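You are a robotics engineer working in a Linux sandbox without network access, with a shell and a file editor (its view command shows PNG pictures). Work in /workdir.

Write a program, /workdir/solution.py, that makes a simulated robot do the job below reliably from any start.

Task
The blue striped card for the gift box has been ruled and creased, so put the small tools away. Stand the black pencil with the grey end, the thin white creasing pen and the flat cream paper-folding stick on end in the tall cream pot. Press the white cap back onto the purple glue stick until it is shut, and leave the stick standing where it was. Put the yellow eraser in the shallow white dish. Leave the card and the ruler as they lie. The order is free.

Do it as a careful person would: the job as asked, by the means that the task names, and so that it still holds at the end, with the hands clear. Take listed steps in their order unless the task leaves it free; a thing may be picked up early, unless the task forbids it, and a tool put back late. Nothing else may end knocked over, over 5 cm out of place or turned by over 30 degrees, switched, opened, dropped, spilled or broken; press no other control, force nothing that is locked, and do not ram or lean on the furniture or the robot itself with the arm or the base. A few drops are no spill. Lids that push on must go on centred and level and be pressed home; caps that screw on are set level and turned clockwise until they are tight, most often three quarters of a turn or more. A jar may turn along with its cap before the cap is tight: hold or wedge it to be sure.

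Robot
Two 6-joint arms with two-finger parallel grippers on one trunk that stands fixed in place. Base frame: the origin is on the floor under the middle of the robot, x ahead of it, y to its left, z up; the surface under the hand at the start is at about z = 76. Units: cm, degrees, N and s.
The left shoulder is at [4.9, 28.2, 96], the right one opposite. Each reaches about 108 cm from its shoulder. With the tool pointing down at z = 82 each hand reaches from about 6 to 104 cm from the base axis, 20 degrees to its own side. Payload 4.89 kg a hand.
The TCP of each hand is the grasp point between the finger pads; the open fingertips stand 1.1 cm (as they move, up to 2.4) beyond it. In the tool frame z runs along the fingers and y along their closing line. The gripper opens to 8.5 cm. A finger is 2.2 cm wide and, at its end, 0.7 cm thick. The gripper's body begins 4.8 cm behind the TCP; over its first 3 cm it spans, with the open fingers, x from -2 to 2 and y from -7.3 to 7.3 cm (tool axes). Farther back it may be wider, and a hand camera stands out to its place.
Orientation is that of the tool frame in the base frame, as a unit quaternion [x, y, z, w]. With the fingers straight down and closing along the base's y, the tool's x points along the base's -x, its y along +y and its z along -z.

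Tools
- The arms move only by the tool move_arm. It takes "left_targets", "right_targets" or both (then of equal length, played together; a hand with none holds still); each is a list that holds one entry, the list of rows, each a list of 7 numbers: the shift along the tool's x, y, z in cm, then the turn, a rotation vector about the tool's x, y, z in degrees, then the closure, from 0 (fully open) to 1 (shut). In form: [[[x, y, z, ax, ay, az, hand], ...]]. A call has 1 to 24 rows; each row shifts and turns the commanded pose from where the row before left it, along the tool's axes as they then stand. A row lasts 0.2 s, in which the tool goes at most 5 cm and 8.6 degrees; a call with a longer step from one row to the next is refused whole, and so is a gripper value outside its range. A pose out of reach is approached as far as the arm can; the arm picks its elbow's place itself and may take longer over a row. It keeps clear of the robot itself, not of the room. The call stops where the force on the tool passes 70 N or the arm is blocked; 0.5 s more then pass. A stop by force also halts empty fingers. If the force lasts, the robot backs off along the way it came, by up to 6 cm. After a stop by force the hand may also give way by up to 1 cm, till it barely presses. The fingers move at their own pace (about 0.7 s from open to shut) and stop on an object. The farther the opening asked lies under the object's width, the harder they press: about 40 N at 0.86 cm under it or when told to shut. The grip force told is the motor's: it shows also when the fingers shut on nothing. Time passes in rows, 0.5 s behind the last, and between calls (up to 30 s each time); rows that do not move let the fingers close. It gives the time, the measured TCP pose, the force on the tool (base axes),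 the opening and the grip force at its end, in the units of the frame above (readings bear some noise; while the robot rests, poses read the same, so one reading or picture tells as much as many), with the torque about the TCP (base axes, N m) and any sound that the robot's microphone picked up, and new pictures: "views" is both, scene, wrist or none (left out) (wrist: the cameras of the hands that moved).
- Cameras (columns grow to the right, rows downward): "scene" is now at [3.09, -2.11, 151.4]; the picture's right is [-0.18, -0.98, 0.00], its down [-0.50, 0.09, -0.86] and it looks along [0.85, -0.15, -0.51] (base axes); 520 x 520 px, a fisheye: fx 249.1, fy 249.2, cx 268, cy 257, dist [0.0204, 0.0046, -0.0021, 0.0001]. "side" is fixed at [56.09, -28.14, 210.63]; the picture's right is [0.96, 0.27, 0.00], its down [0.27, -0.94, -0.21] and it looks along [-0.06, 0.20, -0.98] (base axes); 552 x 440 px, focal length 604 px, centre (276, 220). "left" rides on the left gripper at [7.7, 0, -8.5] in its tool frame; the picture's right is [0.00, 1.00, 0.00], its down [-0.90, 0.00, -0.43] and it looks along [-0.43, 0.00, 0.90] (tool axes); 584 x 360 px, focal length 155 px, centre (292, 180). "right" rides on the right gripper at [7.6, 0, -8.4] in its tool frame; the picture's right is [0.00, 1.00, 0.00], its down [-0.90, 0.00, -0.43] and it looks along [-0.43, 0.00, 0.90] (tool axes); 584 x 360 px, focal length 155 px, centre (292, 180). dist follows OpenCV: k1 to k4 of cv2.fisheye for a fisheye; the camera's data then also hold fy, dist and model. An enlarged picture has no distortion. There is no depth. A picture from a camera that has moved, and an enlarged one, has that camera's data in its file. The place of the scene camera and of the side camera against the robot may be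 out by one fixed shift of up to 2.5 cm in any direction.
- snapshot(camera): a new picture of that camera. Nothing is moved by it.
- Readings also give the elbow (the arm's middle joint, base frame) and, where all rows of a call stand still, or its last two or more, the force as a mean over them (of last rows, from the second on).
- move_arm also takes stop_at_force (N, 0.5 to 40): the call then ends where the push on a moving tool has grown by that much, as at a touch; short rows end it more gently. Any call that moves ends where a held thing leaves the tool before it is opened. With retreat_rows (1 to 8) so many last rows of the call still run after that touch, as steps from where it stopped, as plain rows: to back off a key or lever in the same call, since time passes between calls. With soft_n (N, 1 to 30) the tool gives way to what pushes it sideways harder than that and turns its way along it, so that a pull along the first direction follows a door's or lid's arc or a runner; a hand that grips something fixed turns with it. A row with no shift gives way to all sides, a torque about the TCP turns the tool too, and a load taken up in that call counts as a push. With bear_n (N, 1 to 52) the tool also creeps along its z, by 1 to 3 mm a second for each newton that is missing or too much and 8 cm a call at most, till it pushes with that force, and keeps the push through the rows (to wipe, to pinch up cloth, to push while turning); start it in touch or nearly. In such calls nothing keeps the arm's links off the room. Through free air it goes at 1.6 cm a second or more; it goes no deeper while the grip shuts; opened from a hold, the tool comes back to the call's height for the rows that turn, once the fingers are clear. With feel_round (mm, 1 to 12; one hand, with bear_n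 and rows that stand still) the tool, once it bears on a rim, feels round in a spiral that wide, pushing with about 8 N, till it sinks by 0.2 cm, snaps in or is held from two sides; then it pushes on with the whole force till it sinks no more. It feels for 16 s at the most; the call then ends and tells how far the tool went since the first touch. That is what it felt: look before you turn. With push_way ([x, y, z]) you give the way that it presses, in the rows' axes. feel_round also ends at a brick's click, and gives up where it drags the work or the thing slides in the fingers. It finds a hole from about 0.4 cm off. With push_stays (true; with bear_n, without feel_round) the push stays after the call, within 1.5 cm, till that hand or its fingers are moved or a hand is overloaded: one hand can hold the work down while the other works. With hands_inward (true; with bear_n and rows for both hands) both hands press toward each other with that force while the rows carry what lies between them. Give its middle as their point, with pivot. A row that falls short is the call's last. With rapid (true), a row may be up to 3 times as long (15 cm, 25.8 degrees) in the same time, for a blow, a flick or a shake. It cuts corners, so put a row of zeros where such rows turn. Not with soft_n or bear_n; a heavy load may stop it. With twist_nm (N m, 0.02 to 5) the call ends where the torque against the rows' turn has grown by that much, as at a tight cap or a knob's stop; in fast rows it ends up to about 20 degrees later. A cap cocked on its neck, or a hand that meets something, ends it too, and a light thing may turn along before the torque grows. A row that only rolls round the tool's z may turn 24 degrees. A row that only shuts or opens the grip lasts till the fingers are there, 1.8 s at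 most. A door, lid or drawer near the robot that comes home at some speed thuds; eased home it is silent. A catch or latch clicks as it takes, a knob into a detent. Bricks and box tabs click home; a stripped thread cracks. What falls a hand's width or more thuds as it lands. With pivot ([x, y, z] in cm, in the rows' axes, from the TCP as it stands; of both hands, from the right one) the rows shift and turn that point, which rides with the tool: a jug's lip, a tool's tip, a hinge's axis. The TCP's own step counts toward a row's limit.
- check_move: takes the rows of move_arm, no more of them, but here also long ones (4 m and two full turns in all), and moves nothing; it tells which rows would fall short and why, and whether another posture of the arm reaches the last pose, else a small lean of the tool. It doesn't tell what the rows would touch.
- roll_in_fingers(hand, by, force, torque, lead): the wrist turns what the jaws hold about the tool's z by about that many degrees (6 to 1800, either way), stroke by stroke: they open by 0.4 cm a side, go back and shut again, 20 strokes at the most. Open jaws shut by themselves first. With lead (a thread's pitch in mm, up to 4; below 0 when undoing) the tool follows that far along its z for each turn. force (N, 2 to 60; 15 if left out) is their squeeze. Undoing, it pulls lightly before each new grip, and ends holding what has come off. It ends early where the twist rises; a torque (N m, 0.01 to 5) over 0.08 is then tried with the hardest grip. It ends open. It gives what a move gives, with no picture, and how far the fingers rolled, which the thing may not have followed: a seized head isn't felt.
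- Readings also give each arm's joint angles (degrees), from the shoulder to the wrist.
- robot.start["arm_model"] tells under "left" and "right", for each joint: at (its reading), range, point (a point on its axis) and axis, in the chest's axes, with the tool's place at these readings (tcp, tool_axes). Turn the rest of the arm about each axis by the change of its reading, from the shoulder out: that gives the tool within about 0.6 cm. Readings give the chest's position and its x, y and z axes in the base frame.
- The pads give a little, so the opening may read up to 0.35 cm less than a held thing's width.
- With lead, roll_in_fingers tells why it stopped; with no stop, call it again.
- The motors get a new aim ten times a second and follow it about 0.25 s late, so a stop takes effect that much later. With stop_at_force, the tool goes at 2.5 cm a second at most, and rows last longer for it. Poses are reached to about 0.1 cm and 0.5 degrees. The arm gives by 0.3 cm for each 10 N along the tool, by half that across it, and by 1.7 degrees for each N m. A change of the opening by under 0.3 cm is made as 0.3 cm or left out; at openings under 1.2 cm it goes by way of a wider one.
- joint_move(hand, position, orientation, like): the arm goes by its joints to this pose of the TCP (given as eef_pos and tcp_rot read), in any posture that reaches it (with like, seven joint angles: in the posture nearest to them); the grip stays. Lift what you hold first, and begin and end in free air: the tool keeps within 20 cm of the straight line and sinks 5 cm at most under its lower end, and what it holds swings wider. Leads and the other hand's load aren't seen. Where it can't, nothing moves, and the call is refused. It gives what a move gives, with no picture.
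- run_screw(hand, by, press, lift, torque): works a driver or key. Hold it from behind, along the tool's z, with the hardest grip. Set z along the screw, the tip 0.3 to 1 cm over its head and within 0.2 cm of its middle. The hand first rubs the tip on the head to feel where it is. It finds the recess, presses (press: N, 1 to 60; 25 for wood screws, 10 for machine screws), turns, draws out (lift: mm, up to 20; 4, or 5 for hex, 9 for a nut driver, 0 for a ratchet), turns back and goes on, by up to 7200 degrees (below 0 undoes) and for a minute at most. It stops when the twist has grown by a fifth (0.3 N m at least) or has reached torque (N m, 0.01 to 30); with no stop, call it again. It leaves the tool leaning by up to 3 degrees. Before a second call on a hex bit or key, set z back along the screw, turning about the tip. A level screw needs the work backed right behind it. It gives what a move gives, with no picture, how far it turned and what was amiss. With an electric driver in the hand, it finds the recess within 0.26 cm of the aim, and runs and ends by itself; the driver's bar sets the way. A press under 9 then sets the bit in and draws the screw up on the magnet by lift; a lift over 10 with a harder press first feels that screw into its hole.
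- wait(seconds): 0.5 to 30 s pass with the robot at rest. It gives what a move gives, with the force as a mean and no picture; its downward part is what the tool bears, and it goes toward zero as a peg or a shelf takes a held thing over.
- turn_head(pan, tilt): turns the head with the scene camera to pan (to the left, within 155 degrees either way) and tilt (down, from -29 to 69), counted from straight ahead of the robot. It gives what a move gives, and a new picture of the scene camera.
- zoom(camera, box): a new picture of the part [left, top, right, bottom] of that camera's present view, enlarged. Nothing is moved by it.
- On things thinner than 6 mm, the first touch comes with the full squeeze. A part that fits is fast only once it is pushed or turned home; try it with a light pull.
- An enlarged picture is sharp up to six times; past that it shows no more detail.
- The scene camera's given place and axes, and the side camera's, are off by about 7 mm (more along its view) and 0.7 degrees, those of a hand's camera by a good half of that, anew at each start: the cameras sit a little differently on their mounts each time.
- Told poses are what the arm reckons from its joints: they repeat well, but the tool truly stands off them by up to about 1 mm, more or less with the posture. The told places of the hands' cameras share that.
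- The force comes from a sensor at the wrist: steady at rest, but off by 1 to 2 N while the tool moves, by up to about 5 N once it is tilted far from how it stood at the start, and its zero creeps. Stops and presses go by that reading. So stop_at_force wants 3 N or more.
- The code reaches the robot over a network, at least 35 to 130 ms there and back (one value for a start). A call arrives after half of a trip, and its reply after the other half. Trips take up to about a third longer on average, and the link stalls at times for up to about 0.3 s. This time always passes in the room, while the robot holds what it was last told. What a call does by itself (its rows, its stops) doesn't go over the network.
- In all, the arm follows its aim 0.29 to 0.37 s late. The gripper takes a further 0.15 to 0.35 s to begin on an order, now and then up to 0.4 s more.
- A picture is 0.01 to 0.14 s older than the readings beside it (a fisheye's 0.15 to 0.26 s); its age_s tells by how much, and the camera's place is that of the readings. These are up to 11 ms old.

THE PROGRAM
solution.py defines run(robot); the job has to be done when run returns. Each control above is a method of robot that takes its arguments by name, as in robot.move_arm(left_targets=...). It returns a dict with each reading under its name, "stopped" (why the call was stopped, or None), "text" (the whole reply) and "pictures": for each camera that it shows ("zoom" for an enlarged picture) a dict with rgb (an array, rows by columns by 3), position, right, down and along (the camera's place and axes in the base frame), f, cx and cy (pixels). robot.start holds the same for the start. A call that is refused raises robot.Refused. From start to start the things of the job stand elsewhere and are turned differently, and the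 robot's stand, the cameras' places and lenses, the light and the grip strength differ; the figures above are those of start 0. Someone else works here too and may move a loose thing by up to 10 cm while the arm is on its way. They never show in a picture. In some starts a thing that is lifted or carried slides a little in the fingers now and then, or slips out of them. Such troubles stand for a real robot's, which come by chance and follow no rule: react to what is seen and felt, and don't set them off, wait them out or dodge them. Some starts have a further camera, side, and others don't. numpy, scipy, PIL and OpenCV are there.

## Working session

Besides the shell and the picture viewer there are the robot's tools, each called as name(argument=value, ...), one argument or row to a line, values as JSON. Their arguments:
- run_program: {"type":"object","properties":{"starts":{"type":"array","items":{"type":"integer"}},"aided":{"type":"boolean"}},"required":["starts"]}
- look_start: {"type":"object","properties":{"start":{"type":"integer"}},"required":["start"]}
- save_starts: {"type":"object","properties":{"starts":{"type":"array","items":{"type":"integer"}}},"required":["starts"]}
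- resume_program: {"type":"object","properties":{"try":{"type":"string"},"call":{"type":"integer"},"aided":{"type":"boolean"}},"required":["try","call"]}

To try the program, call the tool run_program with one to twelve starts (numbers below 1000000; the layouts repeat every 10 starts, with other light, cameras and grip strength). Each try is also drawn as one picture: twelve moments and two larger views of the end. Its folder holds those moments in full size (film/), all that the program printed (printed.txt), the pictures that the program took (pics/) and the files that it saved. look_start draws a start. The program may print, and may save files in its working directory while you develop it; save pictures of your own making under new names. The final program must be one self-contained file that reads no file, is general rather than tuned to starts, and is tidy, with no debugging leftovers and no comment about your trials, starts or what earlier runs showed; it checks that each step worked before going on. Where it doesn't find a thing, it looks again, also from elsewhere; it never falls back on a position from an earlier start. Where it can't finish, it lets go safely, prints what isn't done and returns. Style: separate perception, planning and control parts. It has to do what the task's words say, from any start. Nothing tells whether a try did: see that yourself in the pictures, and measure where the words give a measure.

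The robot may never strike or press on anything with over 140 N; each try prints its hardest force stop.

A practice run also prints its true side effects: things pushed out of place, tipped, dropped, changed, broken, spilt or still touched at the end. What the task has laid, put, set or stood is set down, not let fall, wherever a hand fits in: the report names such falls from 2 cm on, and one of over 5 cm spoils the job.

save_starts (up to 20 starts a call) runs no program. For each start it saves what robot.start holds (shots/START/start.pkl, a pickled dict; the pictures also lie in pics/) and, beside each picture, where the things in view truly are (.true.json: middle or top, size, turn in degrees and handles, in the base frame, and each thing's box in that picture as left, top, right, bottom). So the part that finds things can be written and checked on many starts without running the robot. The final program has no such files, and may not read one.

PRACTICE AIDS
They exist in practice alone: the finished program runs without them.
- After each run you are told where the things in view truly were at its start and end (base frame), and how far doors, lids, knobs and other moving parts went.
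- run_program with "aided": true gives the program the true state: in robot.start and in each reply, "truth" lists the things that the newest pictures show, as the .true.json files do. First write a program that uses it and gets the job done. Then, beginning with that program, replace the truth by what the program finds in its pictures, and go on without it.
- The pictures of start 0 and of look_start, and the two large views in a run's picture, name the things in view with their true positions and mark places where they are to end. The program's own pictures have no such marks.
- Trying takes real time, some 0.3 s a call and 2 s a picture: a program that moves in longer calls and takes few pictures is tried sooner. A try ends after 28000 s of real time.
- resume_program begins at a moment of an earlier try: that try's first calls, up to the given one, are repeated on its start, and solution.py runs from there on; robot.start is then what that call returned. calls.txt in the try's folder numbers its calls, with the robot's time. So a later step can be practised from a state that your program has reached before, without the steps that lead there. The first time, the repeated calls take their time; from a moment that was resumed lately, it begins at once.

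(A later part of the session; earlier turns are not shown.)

```bash
cd /workdir/dev && cat parts/2c_eyes.py
```

```text
# ----------------------------------------------------------------------------
# Perception: keeping track of the desk
# ----------------------------------------------------------------------------

STRAY = 12.0
DESK_TINT = (0.25, 0.2)
DESK_MIDDLE = grid(np.arange(45, 90), np.arange(-45, 45), [DESK])
SURVEYED = {"left": grid((31, 102), (-30, 58), [DESK]), "right": grid((31, 102), (-58, 30), [DESK])}


def colour_cast(view):
    """How far white is off in a view of the desk, judged by the desk's pink."""
    row, column, _ = view.pixels(DESK_MIDDLE)
    pinkness, warmth = np.median(view.tints[row, column, :2], axis=0) - DESK_TINT
    return np.array([0.25 * pinkness, 0.95 * warmth - 0.25 * pinkness, 0.0])


def desk_corner(views):
    """Where the desk's pink begins, along x and along y."""
    steps, votes = (np.arange(20.0, 60.0, 0.5), np.arange(-85.0, -25.0, 0.5)), -0.01
    for view in views:
        row, column, in_sight = view.pixels(grid(*steps, [DESK]))
        votes = votes + in_sight * np.sign(view.tints[row, column] @ [1.0, -0.5, 0.0] - 0.075)
    inside = votes.reshape(len(steps[0]), -1)[::-1, ::-1].cumsum(axis=0).cumsum(axis=1)[::-1, ::-1]
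    row, column = np.unravel_index(np.argmax(inside), inside.shape)
    return np.array([steps[0][row], steps[1][column]])


def clutter_hull(views, world):
    """Points over the desk that all views leave open to be filled by other things than the job's."""
    columns = world.resting_spots(world.corner, FAR_CORNER, 0.8)[:, None] + np.outer(np.arange(0.5, 10.0), UP)
    filled = np.ones(columns.shape[:2], bool)
    for view in views:
        known = np.zeros(view.rgb.shape[:2], np.uint8)
        for thing in world.things.values():
            cv2.fillConvexPoly(known, cv2.convexHull(view.lens.project(thing.surroundings(0.9)).astype(np.int32)), 1)
        row, column, in_sight = view.pixels(columns)
        filled &= in_sight & (known[row, column] == 0) & (view.colour_match(columns, "bare")[0] < 0.1)
    return columns[np.logical_and.accumulate(filled, axis=1)]


class Eyes:
    """Takes pictures with the hand cameras and brings the world up to date."""

    def __init__(self, robot, world, arms):
        self.world = world
        self.cameras = {arm.side: Camera(robot, arm, other) for arm, other in itertools.permutations(arms.values())}
        self.doubts = defaultdict(float)
        self.certainties = defaultdict(float)
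        self.sightings = {}
        self.illusions = defaultdict(list)

    def calibrate(self):
        """Find each camera's true place from its view of the open fingers, and its colour cast from the desk."""
        for camera in self.cameras.values():
            pads = camera.arm.to_base(grid((-1.3, 1.3), (-5.6, 5.6), (-2.8, 1.5)))
            camera.correction = mount_error(camera.look(pads, past_hand=False), camera.arm)
            camera.cast = colour_cast(camera.look(DESK_MIDDLE))

    def note(self, match, view):
        """Take a sighting unless it agrees with a closer one; tell by how much the known pose changes.

        A camera errs alike each time it looks from one place, so its last sighting from there shows small moves.
        """
        thing = match.thing
        old, doubt = self.world.things.get(thing.name), view.lens.doubt(thing.centre)
        change, tolerance = np.inf if old is None else old.distance(thing), doubt + self.doubts[thing.name]
        viewpoint = (thing.name, *view.lens.position.round())
        if viewpoint in self.sightings:
            tolerance *= 2 * (self.sightings[viewpoint].distance(thing) < 0.8)
        self.sightings[viewpoint] = thing
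        if change < tolerance and doubt > self.doubts[thing.name] + 0.25:
            return 0.0
        self.world.place(thing)
        self.doubts[thing.name], self.certainties[thing.name] = doubt, match.score
        return change

    def survey(self):
        """Look over the whole desk with both hands at rest."""
        views = [camera.look(SURVEYED[side], tiles=(3, 2)) for side, camera in self.cameras.items()]
        self.world.corner = desk_corner(views)
        for name in (*STANDING, *HOMES):
            found = self.search(name, views, self.world.corner, FAR_CORNER)
            if not (found or name in STANDING or self.world.at_home(name)):
                self.world.things.pop(name, None)
        self.world.clutter = clutter_hull(views, self.world)

    def scan(self, arm, spot, reach):
        """Look for the missing things round a spot."""
        view = self.cameras[arm.side].look(spot + grid((-reach, reach), (-reach, reach), [0]), tiles=(2, 2))
        for name in self.world.missing():
            self.search(name, [view], spot - reach, spot + reach)

    def search(self, name, views, low, high):
        """Find a thing between two corners, best where all views agree; tell whether it is there."""
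        spots, screens = self.world.resting_spots(low, high, GRID, name), self.world.screens(name)
        needed, best = max(SURE, self.certainties[name]) + 0.05 if self.world.at_home(name) else SEEN, None
        for view in views:
            for score, thing in search_desk(view, name, spots, least=0.8, screens=screens):
                score *= 0.7 ** sum(np.linalg.norm(thing.centre - place) < 3.0 for place in self.illusions[name])
                if score > needed:
                    support = [fit_on_desk(other, thing, 0.7).score for other in views if other is not view]
                    score = (2 * score + min([score, *support])) / 3
                if score > needed:
                    needed, best = score, (Match(score, thing), view)
        if best:
            self.note(*best)
        return bool(best)

    def find_near(self, view, old, reach):
        """The best match of a thing at its known place or, if clearly so, near it."""
        spots = self.world.resting_spots(old.centre - reach, old.centre + reach, GRID, old.name)
        screens = self.world.screens(old.name)
        there = fit_on_desk(view, old, 0.5, screens=screens)
        near = best_match(search_desk(view, old.name, spots, least=0.8, screens=screens))
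        return near if outweighs(near, there) else there

    def track(self, name):
        """Follow a thing that may have been moved; tell by how much its known pose changes."""
        old, gone = self.world[name], False
        for camera in sorted(self.cameras.values(), key=lambda camera: camera.lens.doubt(old.centre)):
            if camera.faces(old.centre):
                view = camera.look(old.surroundings(STRAY))
                match = self.find_near(view, old, STRAY)
                if match.score > SEEN:
                    return self.note(match, view)
                desk, in_sight = view.colour_match(old.surroundings(-old.size.width / 4), "desk")
                gone = gone or (desk * in_sight).mean() > 0.9
        if gone:
            raise Setback(f"the {name} has gone from its place")
        return 0.0

    def measure(self, arm, name):
        """Measure a thing from close by; tell by how much its known pose changes."""
        old = self.world[name]
        view = self.cameras[arm.side].look(old.surroundings(1.5))
        match = self.find_near(view, old, 2.5)
        if match.score > (SEEN if name in STANDING else SURE - 0.05):
            self.doubts[name] = STRAY
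            return self.note(match, view)
        change = self.track(name)
        if change < 1.0:
            self.illusions[name].append(old.centre)
            raise Setback(f"the {name} cannot be made out from close by")
        return change

    def measure_held(self, arm):
        """Bring the held thing's pose in the hand up to date."""
        view = self.cameras[arm.side].look(arm.load.surroundings(1.5), past_hand=False)
        match = fit_in_hand(view, arm)
        if match.score > SEEN + 0.1 * min(match.thing.distance(arm.load), 1.0):
            arm.held = match.thing.in_tool(arm.position, arm.axes)

    def contents(self, arm, home):
        """Look what is in the pot, in the dish or on the glue stick, and how; tell the names."""
        thing, seen = self.world[home], []
        reach = np.vstack([thing.surroundings(2.0), thing.top + grid((-5, 5), (-5, 5), [7]) * (home == "pot")])
        view = self.cameras[arm.side].look(reach)
        for name in [name for name in HOMES if HOMES[name] == home and not (arm.held and arm.held.name == name)]:
            expected = self.world.at_home(name)
            if home == "pot":
                guesses = [self.world[name]] if expected else [Thing.along(name, thing.top, way) for way in (UP, -UP)]
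                match = best_match(search_pot(view, guess, thing) for guess in guesses)
            elif home == "dish":
                spots = self.world.resting_spots(thing.centre - 2.5, thing.centre + 2.5, GRID, name)
                match = best_match(search_desk(view, name, spots))
            else:
                match = fit_on_stick(view, fit_on_desk(view, thing, 0.3).thing)
            elsewhere = self.certainties[name] * (name in self.world.things and not expected)
            if match.score > (SEEN if expected and name != "cap" else max(SURE, elsewhere)):
                self.world.place(match.thing)
                self.certainties[name] = match.score
                seen.append(name)
        return seen
```

```bash
cd /workdir/dev && cat parts/3_planning.py
```

```text
# ----------------------------------------------------------------------------
# Planning
# ----------------------------------------------------------------------------

HOVER = 4.0
POT_ENTRY = 11.0
DISH_ENTRY = 4.5
OVERHANG = 6.0
REST = {"left": np.array([42.0, 30.0, 128.0, 0.0, -22.0]),
        "right": np.array([42.0, -30.0, 128.0, 0.0, -22.0])}
MIDDLE = np.array([55.0, 0.0, DESK])
YAWS = np.arange(-180.0, 180.0, 15.0)
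UNUSABLE = 1e3

Grasp = namedtuple("Grasp", "side pose gap held")
Insertion = namedtuple("Insertion", "yaw lean foot")
Option = namedtuple("Option", "cost pose insertion", defaults=[None])


class NoGrasp(Setback):
    """A thing cannot be taken, from where it lies, in a way that suits the step."""


def distance_to(thing, points):
    """How far points lie from a thing's surface; the pot and the dish are hollow."""
    length, width, thickness = thing.size
    offset = points - thing.centre
    along = offset @ thing.axis
    offset = offset - along[..., None] * thing.axis
    if thing.name in RODS or thing.name == "eraser":
        play = (width - thickness) / 2
        offset = offset - np.clip(offset @ thing.across, -play, play)[..., None] * thing.across
        beyond = np.maximum(np.abs(along) - (length - thickness) / 2, 0)
        return np.hypot(np.linalg.norm(offset, axis=-1), beyond) - thickness / 2
    aside, beyond = np.linalg.norm(offset, axis=-1) - width / 2, np.abs(along) - length / 2
    if thing.name in ("pot", "dish"):
        aside = np.maximum(aside, -aside - (SIZES["pot"].width / 2 - POT_BORE))
    return np.hypot(np.maximum(aside, 0), np.maximum(beyond, 0)) + np.minimum(np.maximum(aside, beyond), 0)


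def hanging_end(held):
    """The free end of a held rod and the direction to it, in the tool frame."""
    way = held.axis * np.sign(held.axis[0])
    return held.centre + way * held.size.length / 2, way


def pitch_to_hang(way):
    """The pitch at which this direction of the tool frame points straight down."""
    return -np.degrees(np.arctan2(way[0], way[2]))


def insertion_pose(held, pot, insertion, height):
    """The hand pose with the rod's end on the insertion line, at a height above the pot's foot."""
    end, way = hanging_end(held)
    slope = np.tan(np.radians(insertion.lean)) * level(insertion.yaw)
    place = pot.foot + insertion.foot + height * UP + (height - POT_FLOOR) * slope
    return pose_with(end, place, insertion.yaw, pitch_to_hang(way) + insertion.lean)


def capping_pose(held, stick, yaw, aside, height, tilt):
    """The hand pose that puts the low inner lip of the tilted cap beside the stick's top edge."""
    pitch = pitch_to_hang(-held.axis)
    lip = held.foot + CAP_BORE * level(yaw) @ tool_axes(yaw, pitch)
    return pose_with(lip, stick.top + (NECK_RADIUS + aside) * level(yaw) + height * UP, yaw, pitch + tilt)


def resting_pose(held, spot, yaw, pitch):
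    """The hand pose in which the held thing rests on a spot."""
    return pose_with(held.centre, spot + UP * held.extent(UP @ tool_axes(yaw, pitch)) / 2, yaw, pitch)


def laying_pose(held, spot, yaw):
    """The hand pose in which a held block lies flat on a spot."""
    normals = np.array([held.across, np.cross(held.axis, held.across)])
    down = max([*normals, *-normals], key=lambda normal: normal[2])
    return resting_pose(held, spot, yaw, pitch_to_hang(down))


def adjusted(grasp, thing):
    """The pose of a grasp on a thing whose place has been measured anew."""
    planned = tool_axes(*grasp.pose[3:]) @ grasp.held.axis
    turn = wrap(2 * (heading(thing.axis) - heading(planned))) / 2 if abs(thing.axis[2]) < 0.5 else 0.0
    return pose_with(grasp.held.centre, thing.centre, grasp.pose[3] + turn, grasp.pose[4])


def rod_grasps(rod):
    """Poses that take a rod, with their costs: best by one end, so that it can hang from the raised hand."""
    ways = [(0.0, 20, 0.0), (0.0, 12, 0.7), (0.0, 4, 2.5), (0.0, 30, 3.0), (1.2, 20, 3.0), (1.2, 10, 3.5),
            (5.0, 0, 8.0), (5.0, 30, 8.0)]
    for sense, (further_in, pitch, cost) in itertools.product((1, -1), ways):
        by_point = sense < 0 and rod.name != "folding stick"
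        inset = further_in + ({"pen": 2.5, "pencil": 2.2}[rod.name] if by_point else 1.5)
        place = rod.centre - sense * rod.axis * (rod.size.length / 2 - inset)
        yaw, corner = heading(-sense * rod.axis), [-FINGER_HALF_WIDTH, 0, FINGERTIP]
        yield pose_with(corner, np.r_[place[:2], DESK + 0.1], yaw, pitch), cost + 0.8 * by_point + 0.3 * (sense < 0)


def eraser_grasps(eraser):
    for turn, pitch in itertools.product((0, 90, 180, 270), (0, -15, 15, -30, 30)):
        place = np.r_[eraser.centre[:2], DESK + 0.25 + FINGER_HALF_WIDTH * abs(np.sin(np.radians(pitch)))]
        pose = pose_with([0, 0, FINGERTIP], place, heading(eraser.axis) + turn, pitch)
        yield pose, abs(pitch) / 10 + turn % 180 / 30


def cap_grasps(cap):
    """Poses that take an upright cap clear of its rim, and any other so that it can be given a quarter turn."""
    if cap.upright:
        return [(pose_with([0, 0, FINGERTIP], cap.foot + 0.75 * UP, yaw, 0), 0.0) for yaw in YAWS]
    along, against = heading(cap.axis), heading(-cap.axis)
    ways = [(along, 45), (against, -45), (along, 0), (against, 0)] if cap.axis[2] > -0.5 else grid(YAWS, (45, -45, 0))
    return [(pose_with([0, 0, FINGERTIP - 0.3], cap.centre, yaw, pitch), 30.0 * (pitch == 0)) for yaw, pitch in ways]


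GRASPS = {"cap": cap_grasps, "eraser": eraser_grasps, **dict.fromkeys(RODS, rod_grasps)}


class Planner:
    """Chooses grasps, places and paths by reach and by clearance."""

    def __init__(self, world, arms):
        self.world, self.arms = world, arms
        self.failed_grasps = []
        self.resting = {arm.side: other.kinematics.spheres(REST[other.side], 2.5)
                        for arm, other in itertools.permutations(arms.values())}

    def clearance(self, side, poses, gap, held=None, ignore=()):
        """For each pose: the joint angles, their slack, and the free room round hand, load and arm."""
        joints, slack, links = self.arms[side].kinematics.solve(poses)
        spheres = hand_spheres(gap) if held is None else np.vstack([hand_spheres(gap), held.spheres()])
        points = np.concatenate([carried(poses, spheres), links], axis=1)
        radii = np.r_[spheres[:, 3], np.full(links.shape[1], LINK_RADIUS)]
        bulky = radii > 1.2
        room = np.where(bulky, points[..., 2] - DESK, np.inf)
        room[:, len(spheres):] -= SIZES["pot"].length
        room = np.minimum(room, points[..., 1] - self.world.corner[1] + OVERHANG)
        for name, thing in self.world.things.items():
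            if name not in ignore:
                room = np.minimum(room, distance_to(thing, points))
        for *centre, radius in self.resting[side][self.resting[side][:, 3] > 4.0]:
            room[:, bulky] = np.minimum(room[:, bulky], np.linalg.norm(points[:, bulky] - centre, axis=-1) - radius)
        return joints, slack, (room - radii).min(axis=1)

    def costs(self, side, sequences, gap, ignore=()):
        """The cost of each sequence of poses: low where it is easy to reach and well clear."""
        sequences = np.array(sequences)
        poses = sequences.reshape(-1, 5)
        joints, slack, room = self.clearance(side, poses, gap, ignore=ignore)
        cost = (3.0 / np.clip(room, 0.1, 4.0) + 30.0 / np.clip(slack, 1.0, 30.0) + np.abs(joints[:, 5]) / 300.0
                + self.clutter_cost(poses, gap) + UNUSABLE * ((slack < 4.0) | (room < 0.1)))
        return cost.reshape(sequences.shape[:2]).max(axis=1)

    def clutter_cost(self, poses, gap):
        """A cost for coming near places that other things may fill."""
        spheres = hand_spheres(gap)
        room = cKDTree(self.world.clutter).query(carried(poses, spheres), distance_upper_bound=6.0)[0]
        return 2.0 * np.clip(1.5 - (room - spheres[:, 3]).min(axis=1), 0, 2.5)

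    def grasps(self, thing):
        """The usable grasps of a thing as (cost, grasp), the best first."""
        poses, extra = map(np.array, zip(*GRASPS[thing.name](thing)))
        holds = [thing.in_tool(pose[:3], tool_axes(*pose[3:])) for pose in poses]
        widths = np.round([held.extent(CLOSING) for held in holds], 1)
        sequences = poses[:, None] + np.outer((0, HOVER, 2 * HOVER), np.r_[UP, 0, 0])
        extra = extra + 3.0 * self.hidden(thing, sequences[:, 1])
        found = []
        for side, width, (play, tight) in itertools.product(self.arms, set(widths), ((1.8, 0.0), (0.8, 1.0))):
            costs = self.costs(side, sequences, width + play, ignore=[thing.name]) + extra + tight
            for failed in self.failed_grasps:
                alike = np.linalg.norm(poses[:, :3] - failed.pose[:3], axis=1) < 2.5
                costs += 1.5 * (alike & (np.abs(wrap(poses[:, 3] - failed.pose[3])) < 40)) * (1 + (side == failed.side))
            found += [(costs[i], Grasp(side, poses[i], width + play, holds[i]))
                      for i in np.flatnonzero((widths == width) & (costs < UNUSABLE))]
        return sorted(found, key=lambda entry: entry[0])

    def hidden(self, thing, poses):
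        """The share of a thing that others hide from the hand camera in each pose."""
        eyes, points = carried(poses, np.array([[7.7, 0, -8.5]])), np.linspace(thing.foot, thing.top, 5)
        blocked = np.zeros((len(poses), len(points)), bool)
        for name in set(STANDING) & set(self.world.things) - {thing.name}:
            blocked |= self.world[name].hides(points, eyes, 1.0)
        return blocked.mean(axis=1)

    def best_grasp(self, thing, onward):
        """The grasp that costs least together with the best of the options that onward(grasp) lists."""
        lowest, best, counts = UNUSABLE, None, Counter()
        for cost, grasp in self.grasps(thing):
            counts[grasp.side] += 1
            cost += 0.7 * self.at_rest(grasp.side)
            raised = grasp._replace(pose=shifted(grasp.pose, HOVER * UP))
            worth_trying = cost < lowest and counts[grasp.side] <= (3 if best else 10)
            if worth_trying and self.can_go(grasp.side, raised.pose, grasp.gap):
                with suppress(Setback):
                    cost += self.first_reachable(raised, onward(raised)).cost
                    if cost < lowest:
                        lowest, best = cost, grasp
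        if best is None:
            raise NoGrasp(f"there is no way to grasp the {thing.name}")
        return best

    def insertions(self, side, held, pot, failed=()):
        """The options for a held rod to go straight down into the pot, past its contents."""
        radius, play = held.size.thickness / 2, (held.size.width - held.size.thickness) / 2
        yaws, leans, forth, lanes = grid(YAWS, (3, 7, 11, 15, 19), np.arange(-1.5, 1.6, 0.5),
                                         np.arange(-1.8, 1.9, 0.3)).T
        ahead, aside = level(yaws), level(yaws + 90.0)
        feet = forth[:, None] * ahead + lanes[:, None] * aside
        slopes = UP + np.tan(np.radians(leans))[:, None] * ahead
        line = pot.foot + POT_FLOOR * UP + feet[:, None] + np.arange(0.2, 14, 0.6)[:, None] * slopes[:, None]
        line = np.concatenate([line + lane * aside[:, None] for lane in {-play, 0.0, play}], axis=1)
        to_wall = POT_BORE - np.linalg.norm((line - pot.centre)[..., :2], axis=-1)
        room = np.where(line[..., 2] < pot.top[2] + 0.5, to_wall, np.inf).min(axis=1) - radius
        cost = 1.0 / np.clip(room, 0.05, 0.7) + UNUSABLE * (room < 0.2) + (19 - leans) / 12
        for name in RODS:
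            if name != held.name and self.world.at_home(name):
                room = distance_to(self.world[name], line).min(axis=1) - radius
                cost += 5.0 * np.clip(0.7 - room, 0, None)
        for way in failed:
            cost += 6.0 * np.clip(1.5 - np.linalg.norm(feet - way.foot, axis=1), 0, None)
        per_yaw = len(yaws) // len(YAWS)
        best = (np.argsort(cost.reshape(len(YAWS), -1))[:, :10] + per_yaw * np.arange(len(YAWS))[:, None]).ravel()
        ways = [Insertion(yaws[i], leans[i], feet[i]) for i in best]
        sequences = [[insertion_pose(held, pot, way, height) for height in (POT_ENTRY, 4.0, 2.2, POT_FLOOR)]
                     for way in ways]
        cost = cost[best] + 0.6 * self.costs(side, sequences, held.size.width + 0.8, ignore=[held.name])
        return [Option(cost[i], sequences[i][0], ways[i]) for i in np.argsort(cost) if cost[i] < UNUSABLE / 2]

    def headings(self, side, poses_at, gap, ignore=(), in_view=None):
        """The options to begin a step that may have any heading; poses_at gives its poses at one."""
        sequences = np.array([poses_at(yaw) for yaw in YAWS])
        costs = self.costs(side, sequences, gap, ignore) + np.abs(wrap(YAWS - self.arms[side].pose[3])) / 200.0
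        if in_view is not None:
            costs += 4.0 * self.hidden(in_view, sequences[:, 0])
        return [Option(costs[i], sequences[i, 0]) for i in np.argsort(costs) if costs[i] < UNUSABLE]

    def open_places(self, side, held, pitch):
        """The options to hold a thing above a place where both hands can get at it."""
        places = grid(np.arange(-10, 15, 4), np.arange(-16, 17, 4), YAWS[::2])
        poses = np.array([resting_pose(held, MIDDLE + (x, y, 0), yaw, pitch) for x, y, yaw in places])
        points = carried(poses, held.spheres())
        costs = self.costs(side, poses[:, None], FULL_GAP / 2, [held.name]) + np.linalg.norm(places[:, :2], axis=1) / 8
        costs += 3.0 * np.clip(3.5 - cKDTree(self.world.clutter).query(points)[0].min(axis=1), 0, None)
        for name in set(self.world.things) - {held.name}:
            wanted = 8.0 if name in STANDING else 4.0
            costs += 12.0 * np.clip(1 - distance_to(self.world[name], points).min(axis=1) / wanted, 0, None)
        return [Option(costs[i], shifted(poses[i], HOVER * UP)) for i in np.argsort(costs) if costs[i] < UNUSABLE]

    def viewpoint(self, sides, tool_point, place, pitches=(0, -20, 20, -40), in_view=None):
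        """The best side and pose that have a place at this point of the tool frame."""
        choices = []
        for side, pitch in itertools.product(sides, pitches):
            options = self.headings(side, lambda yaw: [pose_with(tool_point, place, yaw, pitch)], FULL_GAP, (), in_view)
            choices += [(cost + abs(pitch) / 10 + 0.7 * self.at_rest(side), side, pose) for cost, pose, _ in options[:6]]
        for _, side, pose in sorted(choices, key=lambda choice: choice[0]):
            if self.can_go(side, pose):
                return side, pose
        raise Setback("there is no place to look from")

    def first_reachable(self, hand, options):
        """The first of the options to whose pose the hand has a path; a few headings are tried, each once."""
        tried = set()
        for option in options:
            if option.pose[3] not in tried and len(tried) < 10 and self.path(hand, option.pose):
                return option
            tried.add(option.pose[3])
        raise Setback(f"the {hand.side} hand has no way to where its load belongs")

    def at_rest(self, side):
        return np.linalg.norm(self.arms[side].pose[:3] - REST[side][:3]) < 1.0

    def can_go(self, side, goal, gap=FULL_GAP):
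        """Whether a hand has a path to a goal; an empty one may go by way of its resting place."""
        arm = self.arms[side]
        hands = [arm.hand] if arm.held else [Grasp(side, start, gap, None) for start in (arm.pose, REST[side])]
        return any(self.path(hand, goal) for hand in hands)

    def path(self, hand, goal):
        """Waypoints up, across and down to the goal; none if no such path is clear."""
        side, start, gap = hand.side, hand.pose, hand.gap
        ends = self.clearance(side, np.array([start, goal]), gap, hand.held)[2]
        turn = wrap(goal[3] - start[3])
        roomy = np.r_[60.0, np.sign(REST[side][1]) * 12.0]
        heights = [21, 28, 34, 16, 13] if hand.held is None else [11, 14, 18, 22, 28, 34]
        if np.linalg.norm(goal[:2] - start[:2]) < 2.5 and abs(turn) < 20.0:
            heights.insert(0, 0)
        for detour, height, turn in itertools.product((False, True), heights, (turn, turn - np.copysign(360.0, turn))):
            end = np.r_[goal[:3], start[3] + turn, goal[4]]
            top = max(DESK + height, min(start[2], end[2]))
            across = [at_height(start, max(top, start[2])), at_height(end, max(top, end[2]))]
            if detour:
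                across[1:1] = [np.r_[roomy, top, start[3], 0.0], np.r_[roomy, top, end[3], 0.0]]
            waypoints = np.array([start, *across, end])
            legs = [np.linspace(a, b, 2 + int(np.linalg.norm((b - a) / [1.5, 1.5, 1.5, 6, 6])))
                    for a, b in zip(waypoints, waypoints[1:])]
            poses = np.vstack(legs)
            joints, slack, room = self.clearance(side, poses, gap, hand.held)
            from_ends = np.linalg.norm(poses[:, None, :3] - waypoints[[0, -1], :3], axis=-1)
            needed = np.minimum(2.0, (ends - 0.3 + 0.2 * from_ends).min(axis=1))
            needed[:len(legs[0])] = min(0.3, ends[0] - 0.1)
            needed[-len(legs[-1]):] = min(0.3, ends[1] - 0.1)
            if np.all(room >= needed) and slack[1:].min() > 2.0 and np.abs(np.diff(joints, axis=0)).max() < 25.0:
                return list(waypoints[1:])
        return []
```

```bash
cd /workdir/dev && cat parts/4_control.py parts/5_job.py
```

```text
# ----------------------------------------------------------------------------
# Control
# ----------------------------------------------------------------------------

class Arm:
    """Moves one hand and keeps track of its commanded pose and its readings."""

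    def __init__(self, robot, side):
        self.robot, self.side = robot, side
        self.kinematics = Kinematics(robot.start["arm_model"][side], np.array(robot.start["chest position"]))
        self.reply = robot.start
        self.aim, self.aim_axes = self.position, self.axes
        self.closure = 1.0 - min(self.gap / FULL_GAP, 1.0)
        self.held = None

    @property
    def position(self):
        return np.array(self.reply[f"{self.side}_eef_pos"], float)

    @property
    def axes(self):
        return Rotation.from_quat(self.reply[f"{self.side}_tcp_rot"]).as_matrix()

    @property
    def gap(self):
        return float(self.reply[f"{self.side}_finger_gap"])

    @property
    def push(self):
        """How hard the tool presses down."""
        return float(self.reply[f"{self.side}_wrist_force"][2])

    @property
    def pose(self):
        """The commanded hand pose."""
        x, y, z = self.aim_axes.T
        return np.r_[self.aim, heading(y) - 90.0, np.degrees(np.arctan2(x[2], -z[2]))]

    @property
    def load(self):
        """The held thing in the base frame."""
        return self.held.in_base(self.position, self.axes)

    @property
    def hand(self):
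        """The hand as it sets out on a path, with the fingers as wide as they are about to be."""
        return Grasp(self.side, self.pose, self.gap if self.held else FULL_GAP * (1 - self.closure), self.held)

    def to_base(self, points):
        return self.position + np.asarray(points) @ self.axes.T

    def heard(self, sound):
        return any(line.startswith("heard") and sound in line for line in self.reply["text"].splitlines())

    def move(self, *waypoints, step=4.0, turn=7.5, rest=0, touch=None):
        """Go through the waypoints. With a touch force given, tell whether a touch ended the move."""
        poses, last = [], self.pose
        whole_turns = 360.0 * np.round((waypoints[0][3] - last[3]) / 360.0)
        last[3] += whole_turns
        for pose in waypoints:
            change = pose - last
            rows = max(np.linalg.norm(change[:3]) / step, np.linalg.norm(change[3:]) / turn)
            if rows > 0.002:
                shares = np.ones(int(np.ceil(rows)))
                if step > 1.0 and rows > 0.5:
                    shares = np.r_[0.4, shares, 0.3]
                poses += [last + share * change for share in np.cumsum(shares) / shares.sum()]
            last = pose
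        poses += [last] * (rest or int(not poses))
        options = {} if touch is None else {"stop_at_force": touch}
        for chunk in np.array_split(np.array(poses), -(-len(poses) // 24)):
            stopped = self.send(chunk, options)
            if stopped and touch is not None and "force" in stopped:
                return True
            if stopped:
                raise Setback(f"the {self.side} arm stopped: {stopped}")
        return False

    def feel_along(self, waypoints):
        """Creep through the waypoints until the tool is stopped twice on the way to one of them."""
        for pose in waypoints:
            if all(self.move(pose, step=0.11, turn=1.3, touch=4.0) for _ in range(2)):
                return

    def send(self, poses, options):
        """Run one call; tell why it ended early, if it did."""
        rows, position, axes = [], self.aim, self.aim_axes
        for pose in poses:
            new_axes = tool_axes(pose[3], pose[4])
            turn = Rotation.from_matrix(axes.T @ new_axes).as_rotvec(degrees=True)
            rows.append([float(v) for v in (*((pose[:3] - position) @ axes), *turn, self.closure)])
            position, axes = pose[:3], new_axes
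        self.command(self.robot.move_arm, **{f"{self.side}_targets": [rows]}, **options)
        stopped = self.reply["stopped"]
        if not stopped and np.linalg.norm(self.position - position) > 1.2 + abs(self.push) / 15.0:
            stopped = "it fell short"
        turned_as_told = Rotation.from_matrix(axes.T @ self.axes).magnitude() < np.radians(1.0)
        self.aim = self.position if stopped else position
        self.aim_axes = axes if turned_as_told or not stopped else self.axes
        return stopped

    def command(self, control, **arguments):
        try:
            self.reply = control(**arguments)
        except self.robot.Refused as refusal:
            raise Setback(f"the {self.side} arm refused: {refusal}") from refusal

    def swing_to(self, pose):
        """Go to a pose in free air by the joints, into the posture that the planner counts on."""
        joints = np.insert(self.kinematics.solve(pose[None])[0][0], 2, 0.0)
        self.command(self.robot.joint_move, hand=self.side, position=pose[:3].tolist(), like=joints.tolist(),
                     orientation=Rotation.from_matrix(tool_axes(*pose[3:])).as_quat().tolist())
        self.aim, self.aim_axes = self.position, self.axes

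    def travel(self, waypoints):
        """Move through free air, and take up what the commanded pose has drifted by."""
        self.move(*waypoints, step=4.0 if self.held is None else 3.0)
        error = self.position - self.aim
        if np.linalg.norm(error) > 0.12:
            self.aim = self.aim + 0.8 * error
            self.move(waypoints[-1])

    def set_gap(self, gap):
        self.closure = float(np.clip(1.0 - gap / FULL_GAP, 0.0, 1.0))
        self.move(self.pose, rest=3)

    def release(self, play):
        self.held = None
        self.set_gap(self.gap + play)



# ----------------------------------------------------------------------------
# The job
# ----------------------------------------------------------------------------

ROUNDS = 3
ATTEMPTS = 4
SCANS = 2
AS_PLANNED = 0.6
SCAN_SPOTS = grid((50, 82), (-35, 0, 35), [DESK])

# Where in the tool frame a thing's middle is best looked at.
VIEWPOINTS = {"pot": (6.0, 4.5, 16.5), "dish": (4.0, 0, 12.0), "glue stick": (-2.0, 0, 11.0), "desk": (3.0, 0, 25.0)}

# The cap's stages as (aside, height, tilt). It touches the stick's top off centre to feel its height.
# Then it tilts, hooks its low lip over the neck, rights itself and slides down.
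CAP_READY = (1.2, 1.5, 0)
CAP_LEVEL = (0.45, 0.55, 0)
CAP_TOUCHING = (0.45, -0.8, 0)
CAP_TILTED = (0.5, 0.4, 20)
HOOKING = [(0.5, -0.2, 20), (-0.2, -0.2, 20), (-0.2, -0.2, 10), (-0.2, -0.2, 0), (-0.1, -0.7, 0), (0.0, -1.1, 0)]
CAP_PRESSED = (0.0, -CAP_TRAVEL - 0.75, 0)
SEATED = 0.45


def tries(failure, count=6):
    """Count the turns of a loop that breaks off as soon as one of them works."""
    yield from range(count)
    raise Setback(failure)


class Job:
    """Runs the steps, checks each of them and mends what went wrong."""

    def __init__(self, robot):
        self.world = World()
        self.arms = {side: Arm(robot, side) for side in REST}
        self.eyes = Eyes(robot, self.world, self.arms)
        self.planner = Planner(self.world, self.arms)
        self.grasp = None
        self.scans = 0

    def run(self):
        """Do the job; tell the names of the things that are not where they belong."""
        steps = {"cap": self.shut_glue, "eraser": self.put_in_dish, **dict.fromkeys(RODS, self.stand_in_pot)}
        self.rest_both()
        self.eyes.calibrate()
        self.take_stock()
        for _ in range(ROUNDS):
            if self.undone():
                for name in self.undone():
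                    self.persist(steps[name], name)
                self.take_stock()
        return self.undone()

    def undone(self):
        return [name for name in HOMES if not self.world.done(name)]

    def persist(self, step, name):
        for _ in range(ATTEMPTS):
            if self.world.done(name) or {name, HOMES[name]} & set(self.world.missing()):
                return
            try:
                self.grasp = None
                try:
                    step(name)
                except NoGrasp:
                    self.bring_out(name)
            except Setback as setback:
                print(f"Setback with the {name}: {setback}.")
                self.recover()

    # Moving about and looking

    def go(self, arm, goal, watch=None):
        """Travel to a goal; tell whether the watched thing and the tall ones near it are where they were planned."""
        self.rest(next(other for other in self.arms.values() if other is not arm))
        if arm.held is None and not self.planner.path(arm.hand, goal):
            self.rest(arm)
        path = self.planner.path(arm.hand, goal)
        if not path:
            raise Setback(f"the {arm.side} arm has no clear path")
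        for stretch in [path[:-1], path[-1:]] if watch and path[-2][2] - goal[2] > 5.0 else [path]:
            arm.travel(stretch)
            if watch and self.anything_moved(arm, watch):
                return False
        return True

    def anything_moved(self, arm, *watched):
        near = [name for name, thing in self.world.things.items()
                if name in STANDING and np.linalg.norm((thing.centre - arm.position)[:2]) < 2 * STRAY]
        return max([self.eyes.track(name) for name in dict.fromkeys([*near, *watched])], default=0.0) > AS_PLANNED

    def rest(self, arm):
        """Bring a hand to its place above the desk, from where it sees all of it."""
        if self.planner.at_rest(arm.side):
            return
        path = self.planner.path(arm.hand, REST[arm.side])
        with suppress(Setback):
            arm.travel(path or [at_height(arm.pose, max(arm.pose[2], DESK + 28.0))])
        if not self.planner.at_rest(arm.side):
            arm.swing_to(REST[arm.side])

    def rest_both(self):
        for arm in sorted(self.arms.values(), key=lambda arm: arm.pose[2]):
            self.rest(arm)
            arm.set_gap(FULL_GAP)

    def take_stock(self):
        """Survey the desk, and look for what is missing where it belongs and then from lower down."""
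        self.rest_both()
        self.eyes.survey()
        for home in {HOMES[name] for name in HOMES if name in {*self.world.missing(), *self.world.unchecked}}:
            with suppress(Setback):
                self.inspect(home, self.arms)
        self.scans += bool(self.world.missing())
        for spot in SCAN_SPOTS:
            if self.world.missing() and self.scans <= SCANS:
                with suppress(Setback):
                    side, pose = self.planner.viewpoint(self.arms, VIEWPOINTS["desk"], spot, pitches=[15])
                    self.go(self.arms[side], pose)
                    self.eyes.scan(self.arms[side], spot, 24.0)

    def inspect(self, home, sides):
        """Measure the pot, the dish or the glue stick from above, with what is in it or on it."""
        for _ in tries(f"the {home} does not stay put"):
            thing = self.world[home]
            side, pose = self.planner.viewpoint(sides, VIEWPOINTS[home], thing.centre, in_view=thing)
            arm = self.arms[side]
            self.go(arm, pose)
            if self.eyes.measure(arm, home) < 2.5:
                break
        seen = self.eyes.contents(arm, home)
        for name in [name for name in self.world.unchecked if HOMES[name] == home]:
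            self.world.things.pop(name, None)
        return seen

    # Taking and leaving things

    def pick(self, name, onward):
        """Take a thing with the hand and the grasp that suit the options that onward(grasp) lists."""
        for _ in tries(f"the {name} does not stay put"):
            grasp = self.grasp = self.planner.best_grasp(self.world[name], onward)
            arm = self.arms[grasp.side]
            arm.closure = 1 - grasp.gap / FULL_GAP
            if self.go(arm, shifted(grasp.pose, HOVER * UP), name) and self.eyes.measure(arm, name) < AS_PLANNED:
                break
        thing = self.world[name]
        pose = adjusted(grasp, thing)
        if arm.move(shifted(pose, (HOVER - 1.0) * UP), shifted(pose, 0.4 * UP), step=0.5, touch=4.0):
            raise Setback(f"the fingers met something above the {name}")
        if name in RODS:
            arm.move(shifted(pose, -0.6 * UP), step=0.12, touch=3.0)
            arm.move(shifted(arm.pose, 0.08 * UP))
        else:
            arm.move(pose, step=0.2, touch=4.0)
        arm.set_gap(0.0)
        if not EMPTY_GAP < arm.gap < thing.extent(arm.axes[:, 1]) + 0.45:
            arm.set_gap(grasp.gap)
            raise Setback(f"the fingers did not close on the {name}")
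        arm.held = self.world.things.pop(name).in_tool(arm.position, arm.axes)
        arm.move(shifted(arm.pose, 3.0 * UP), step=1.0)
        self.check_held(arm)
        self.anything_moved(arm, *set(STANDING) & set(self.world.things))
        return arm

    def check_held(self, arm, look=True):
        if arm.gap < EMPTY_GAP:
            raise Setback(f"the {arm.held.name} is no longer in the hand")
        if look and arm.held.name != "eraser":
            self.eyes.measure_held(arm)

    @staticmethod
    def lower(arm, pose):
        """Lower the load until it touches down; tell how far above the pose it did."""
        if not arm.move(shifted(pose, 1.0 * UP), step=0.5, touch=3.5):
            arm.move(shifted(pose, -0.6 * UP), step=0.15, touch=3.0)
        return arm.position[2] - pose[2]

    def leave(self, arm, play, retreat):
        """Open the fingers and draw the hand back."""
        self.world.place(arm.load)
        self.world.unchecked.add(arm.held.name)
        arm.release(play)
        arm.move(shifted(arm.pose, retreat), step=0.8)

    def confirm(self, arm, name):
        """See that a thing is where it belongs: from where the hand is, else from above."""
        if name not in self.eyes.contents(arm, HOMES[name]) and name not in self.inspect(HOMES[name], [arm.side]):
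            raise Setback(f"the {name} does not show at the {HOMES[name]}")

    def recover(self):
        """Put back what a hand still holds, and see how things stand."""
        if self.grasp is not None:
            self.planner.failed_grasps.append(self.grasp)
        for arm in self.arms.values():
            if arm.held is not None:
                with suppress(Setback):
                    arm.set_gap(0.0)
                    self.check_held(arm, look=False)
                    with suppress(Setback):
                        self.go(arm, shifted(self.grasp.pose, HOVER * UP))
                    self.lower(arm, at_height(arm.pose, self.grasp.pose[2]))
                arm.release(1.0)
        self.take_stock()

    # The steps

    def bring_out(self, name):
        """Move a thing to an open place; a cap on its side or upside down gets a quarter turn on the way."""
        def places(hand):
            return self.planner.open_places(hand.side, hand.held, hand.pose[4] * (-1 if name == "cap" else 1))

        arm = self.pick(name, places)
        above = self.planner.first_reachable(arm.hand, places(arm.hand)).pose
        self.go(arm, above)
        if self.lower(arm, shifted(above, -HOVER * UP)) > 1.0:
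            raise Setback(f"the {name} met something above the desk")
        self.leave(arm, 1.2, HOVER * UP)
        self.eyes.measure(arm, name)

    def stand_in_pot(self, name):
        def ways(hand):
            return self.planner.insertions(hand.side, hand.held, pot, blocked)

        pot, blocked = self.world["pot"], []
        if name in self.inspect("pot", [self.planner.best_grasp(self.world[name], ways).side]):
            return
        pot = self.world["pot"]
        arm = self.pick(name, ways)
        for _ in tries(f"the {name} does not go down into the pot"):
            if pot.distance(self.world["pot"]) > AS_PLANNED:
                self.inspect("pot", [arm.side])
                pot = self.world["pot"]
            _, above, way = self.planner.first_reachable(arm.hand, ways(arm.hand))
            if not self.go(arm, above, "pot"):
                continue
            self.check_held(arm)
            pose_at = partial(insertion_pose, arm.held, pot, way)
            if not arm.move(pose_at(POT_ENTRY - 1.0), pose_at(POT_FLOOR + 0.9), step=0.4, touch=3.0):
                arm.move(pose_at(POT_FLOOR - 1.0), step=0.15, touch=3.0)
            self.check_held(arm, look=False)
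            if self.eyes.track("pot") < 1.5:
                if arm.position[2] < pose_at(POT_FLOOR + 1.3)[2]:
                    break
                blocked.append(way)
            arm.move(pose_at(POT_ENTRY), step=1.0)
        self.leave(arm, 0.8, -4.0 * arm.axes[:, 2])
        self.confirm(arm, name)

    def put_in_dish(self, name):
        def ways(hand):
            def way_down(yaw):
                pose = laying_pose(hand.held, self.world["dish"].foot + DISH_FLOOR * UP, yaw)
                return [shifted(pose, rise * UP) for rise in (DISH_ENTRY, 0)]

            return self.planner.headings(hand.side, way_down, hand.held.extent(CLOSING) + 1.0, [name])

        arm = self.pick(name, ways)
        for _ in tries(f"the {name} does not go down into the dish"):
            above = self.planner.first_reachable(arm.hand, ways(arm.hand)).pose
            if self.go(arm, above, "dish"):
                self.check_held(arm)
                if self.lower(arm, shifted(above, -DISH_ENTRY * UP)) < 1.5 and self.eyes.track("dish") < 2.0:
                    break
                arm.move(above, step=1.5)
        self.leave(arm, 0.9, 6.0 * UP)
        self.confirm(arm, name)

    def shut_glue(self, name):
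        if self.world.cap_depth() > SEATED:
            self.press_cap(self.arms)
        elif self.world[name].upright:
            self.fit_cap()
        else:
            self.bring_out(name)

    def fit_cap(self):
        def ways(hand):
            def stages(yaw):
                return [capping_pose(hand.held, stick, yaw, *stage) for stage in (CAP_READY, *HOOKING, CAP_PRESSED)]

            stick = self.world["glue stick"]
            return self.planner.headings(hand.side, stages, 4.0, ["cap", "glue stick"], stick)

        arm = self.pick("cap", ways)
        for _ in tries("the cap does not go onto the glue stick"):
            above = self.planner.first_reachable(arm.hand, ways(arm.hand)).pose
            if self.go(arm, above, "glue stick"):
                self.check_held(arm)
                if self.eyes.measure(arm, "glue stick") < AS_PLANNED:
                    depth = self.hook_cap(arm)
                    if depth > SEATED and self.eyes.track("glue stick") < 1.5:
                        break
                    arm.move(at_height(arm.pose, above[2]), step=0.3)
        arm.move(shifted(arm.pose, (depth + CAP_PRESSED[1]) * UP), step=0.1, rest=2)
        snapped = arm.heard("snap")
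        arm.move(shifted(arm.pose, 0.5 * UP), step=0.3)
        self.leave(arm, 2.0, HOVER * UP)
        self.confirm(arm, "cap")
        if not snapped and self.world.cap_depth() > SEATED:
            self.press_cap([arm.side])

    def hook_cap(self, arm):
        """Work the held cap over the stick's neck; tell how deep it sits, if it sits level."""
        stick, yaw = self.world["glue stick"], arm.pose[3]
        arm.move(capping_pose(arm.held, stick, yaw, *CAP_LEVEL), step=0.5)
        if not arm.move(capping_pose(arm.held, stick, yaw, *CAP_TOUCHING), step=0.08, touch=3.0):
            return 0.0
        stick = replace(stick, centre=stick.centre + (arm.load.foot - stick.top) * UP)
        pose_at = partial(capping_pose, arm.held, stick, yaw)
        arm.move(pose_at(*CAP_LEVEL), pose_at(*CAP_TILTED), step=0.3, turn=4.0)
        arm.feel_along([pose_at(*stage) for stage in HOOKING])
        self.check_held(arm)
        return (stick.top - arm.load.foot)[2] if arm.load.axis[2] > 0.98 else 0.0

    def press_cap(self, sides):
        """Press a seated cap home with the shut fingertips."""
        for _ in tries("the glue stick does not stay put"):
            stick = self.world["glue stick"]
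            side, pose = self.planner.viewpoint(sides, (0, 0, FINGERTIP + HOVER), stick.top, [0], stick)
            arm = self.arms[side]
            if self.go(arm, pose, "glue stick") and self.eyes.measure(arm, "glue stick") < AS_PLANNED:
                break
        pose = shifted(pose, self.world["glue stick"].top - stick.top)
        arm.set_gap(0.0)
        arm.move(shifted(pose, -1.5 * UP))
        arm.move(shifted(pose, -(HOVER + 0.6) * UP), step=0.12, touch=28.0)
        arm.move(pose, step=0.5)
        arm.set_gap(FULL_GAP / 2)
        self.confirm(arm, "cap")


def run(robot):
    job = Job(robot)
    try:
        job.run()
    except Setback as setback:
        print(f"Giving up: {setback}.")
    with suppress(Setback):
        job.rest_both()
    for name in job.undone():
        print(f"Not done: the {name} is not {'home on' if name == 'cap' else 'in'} the {HOMES[name]}.")
```

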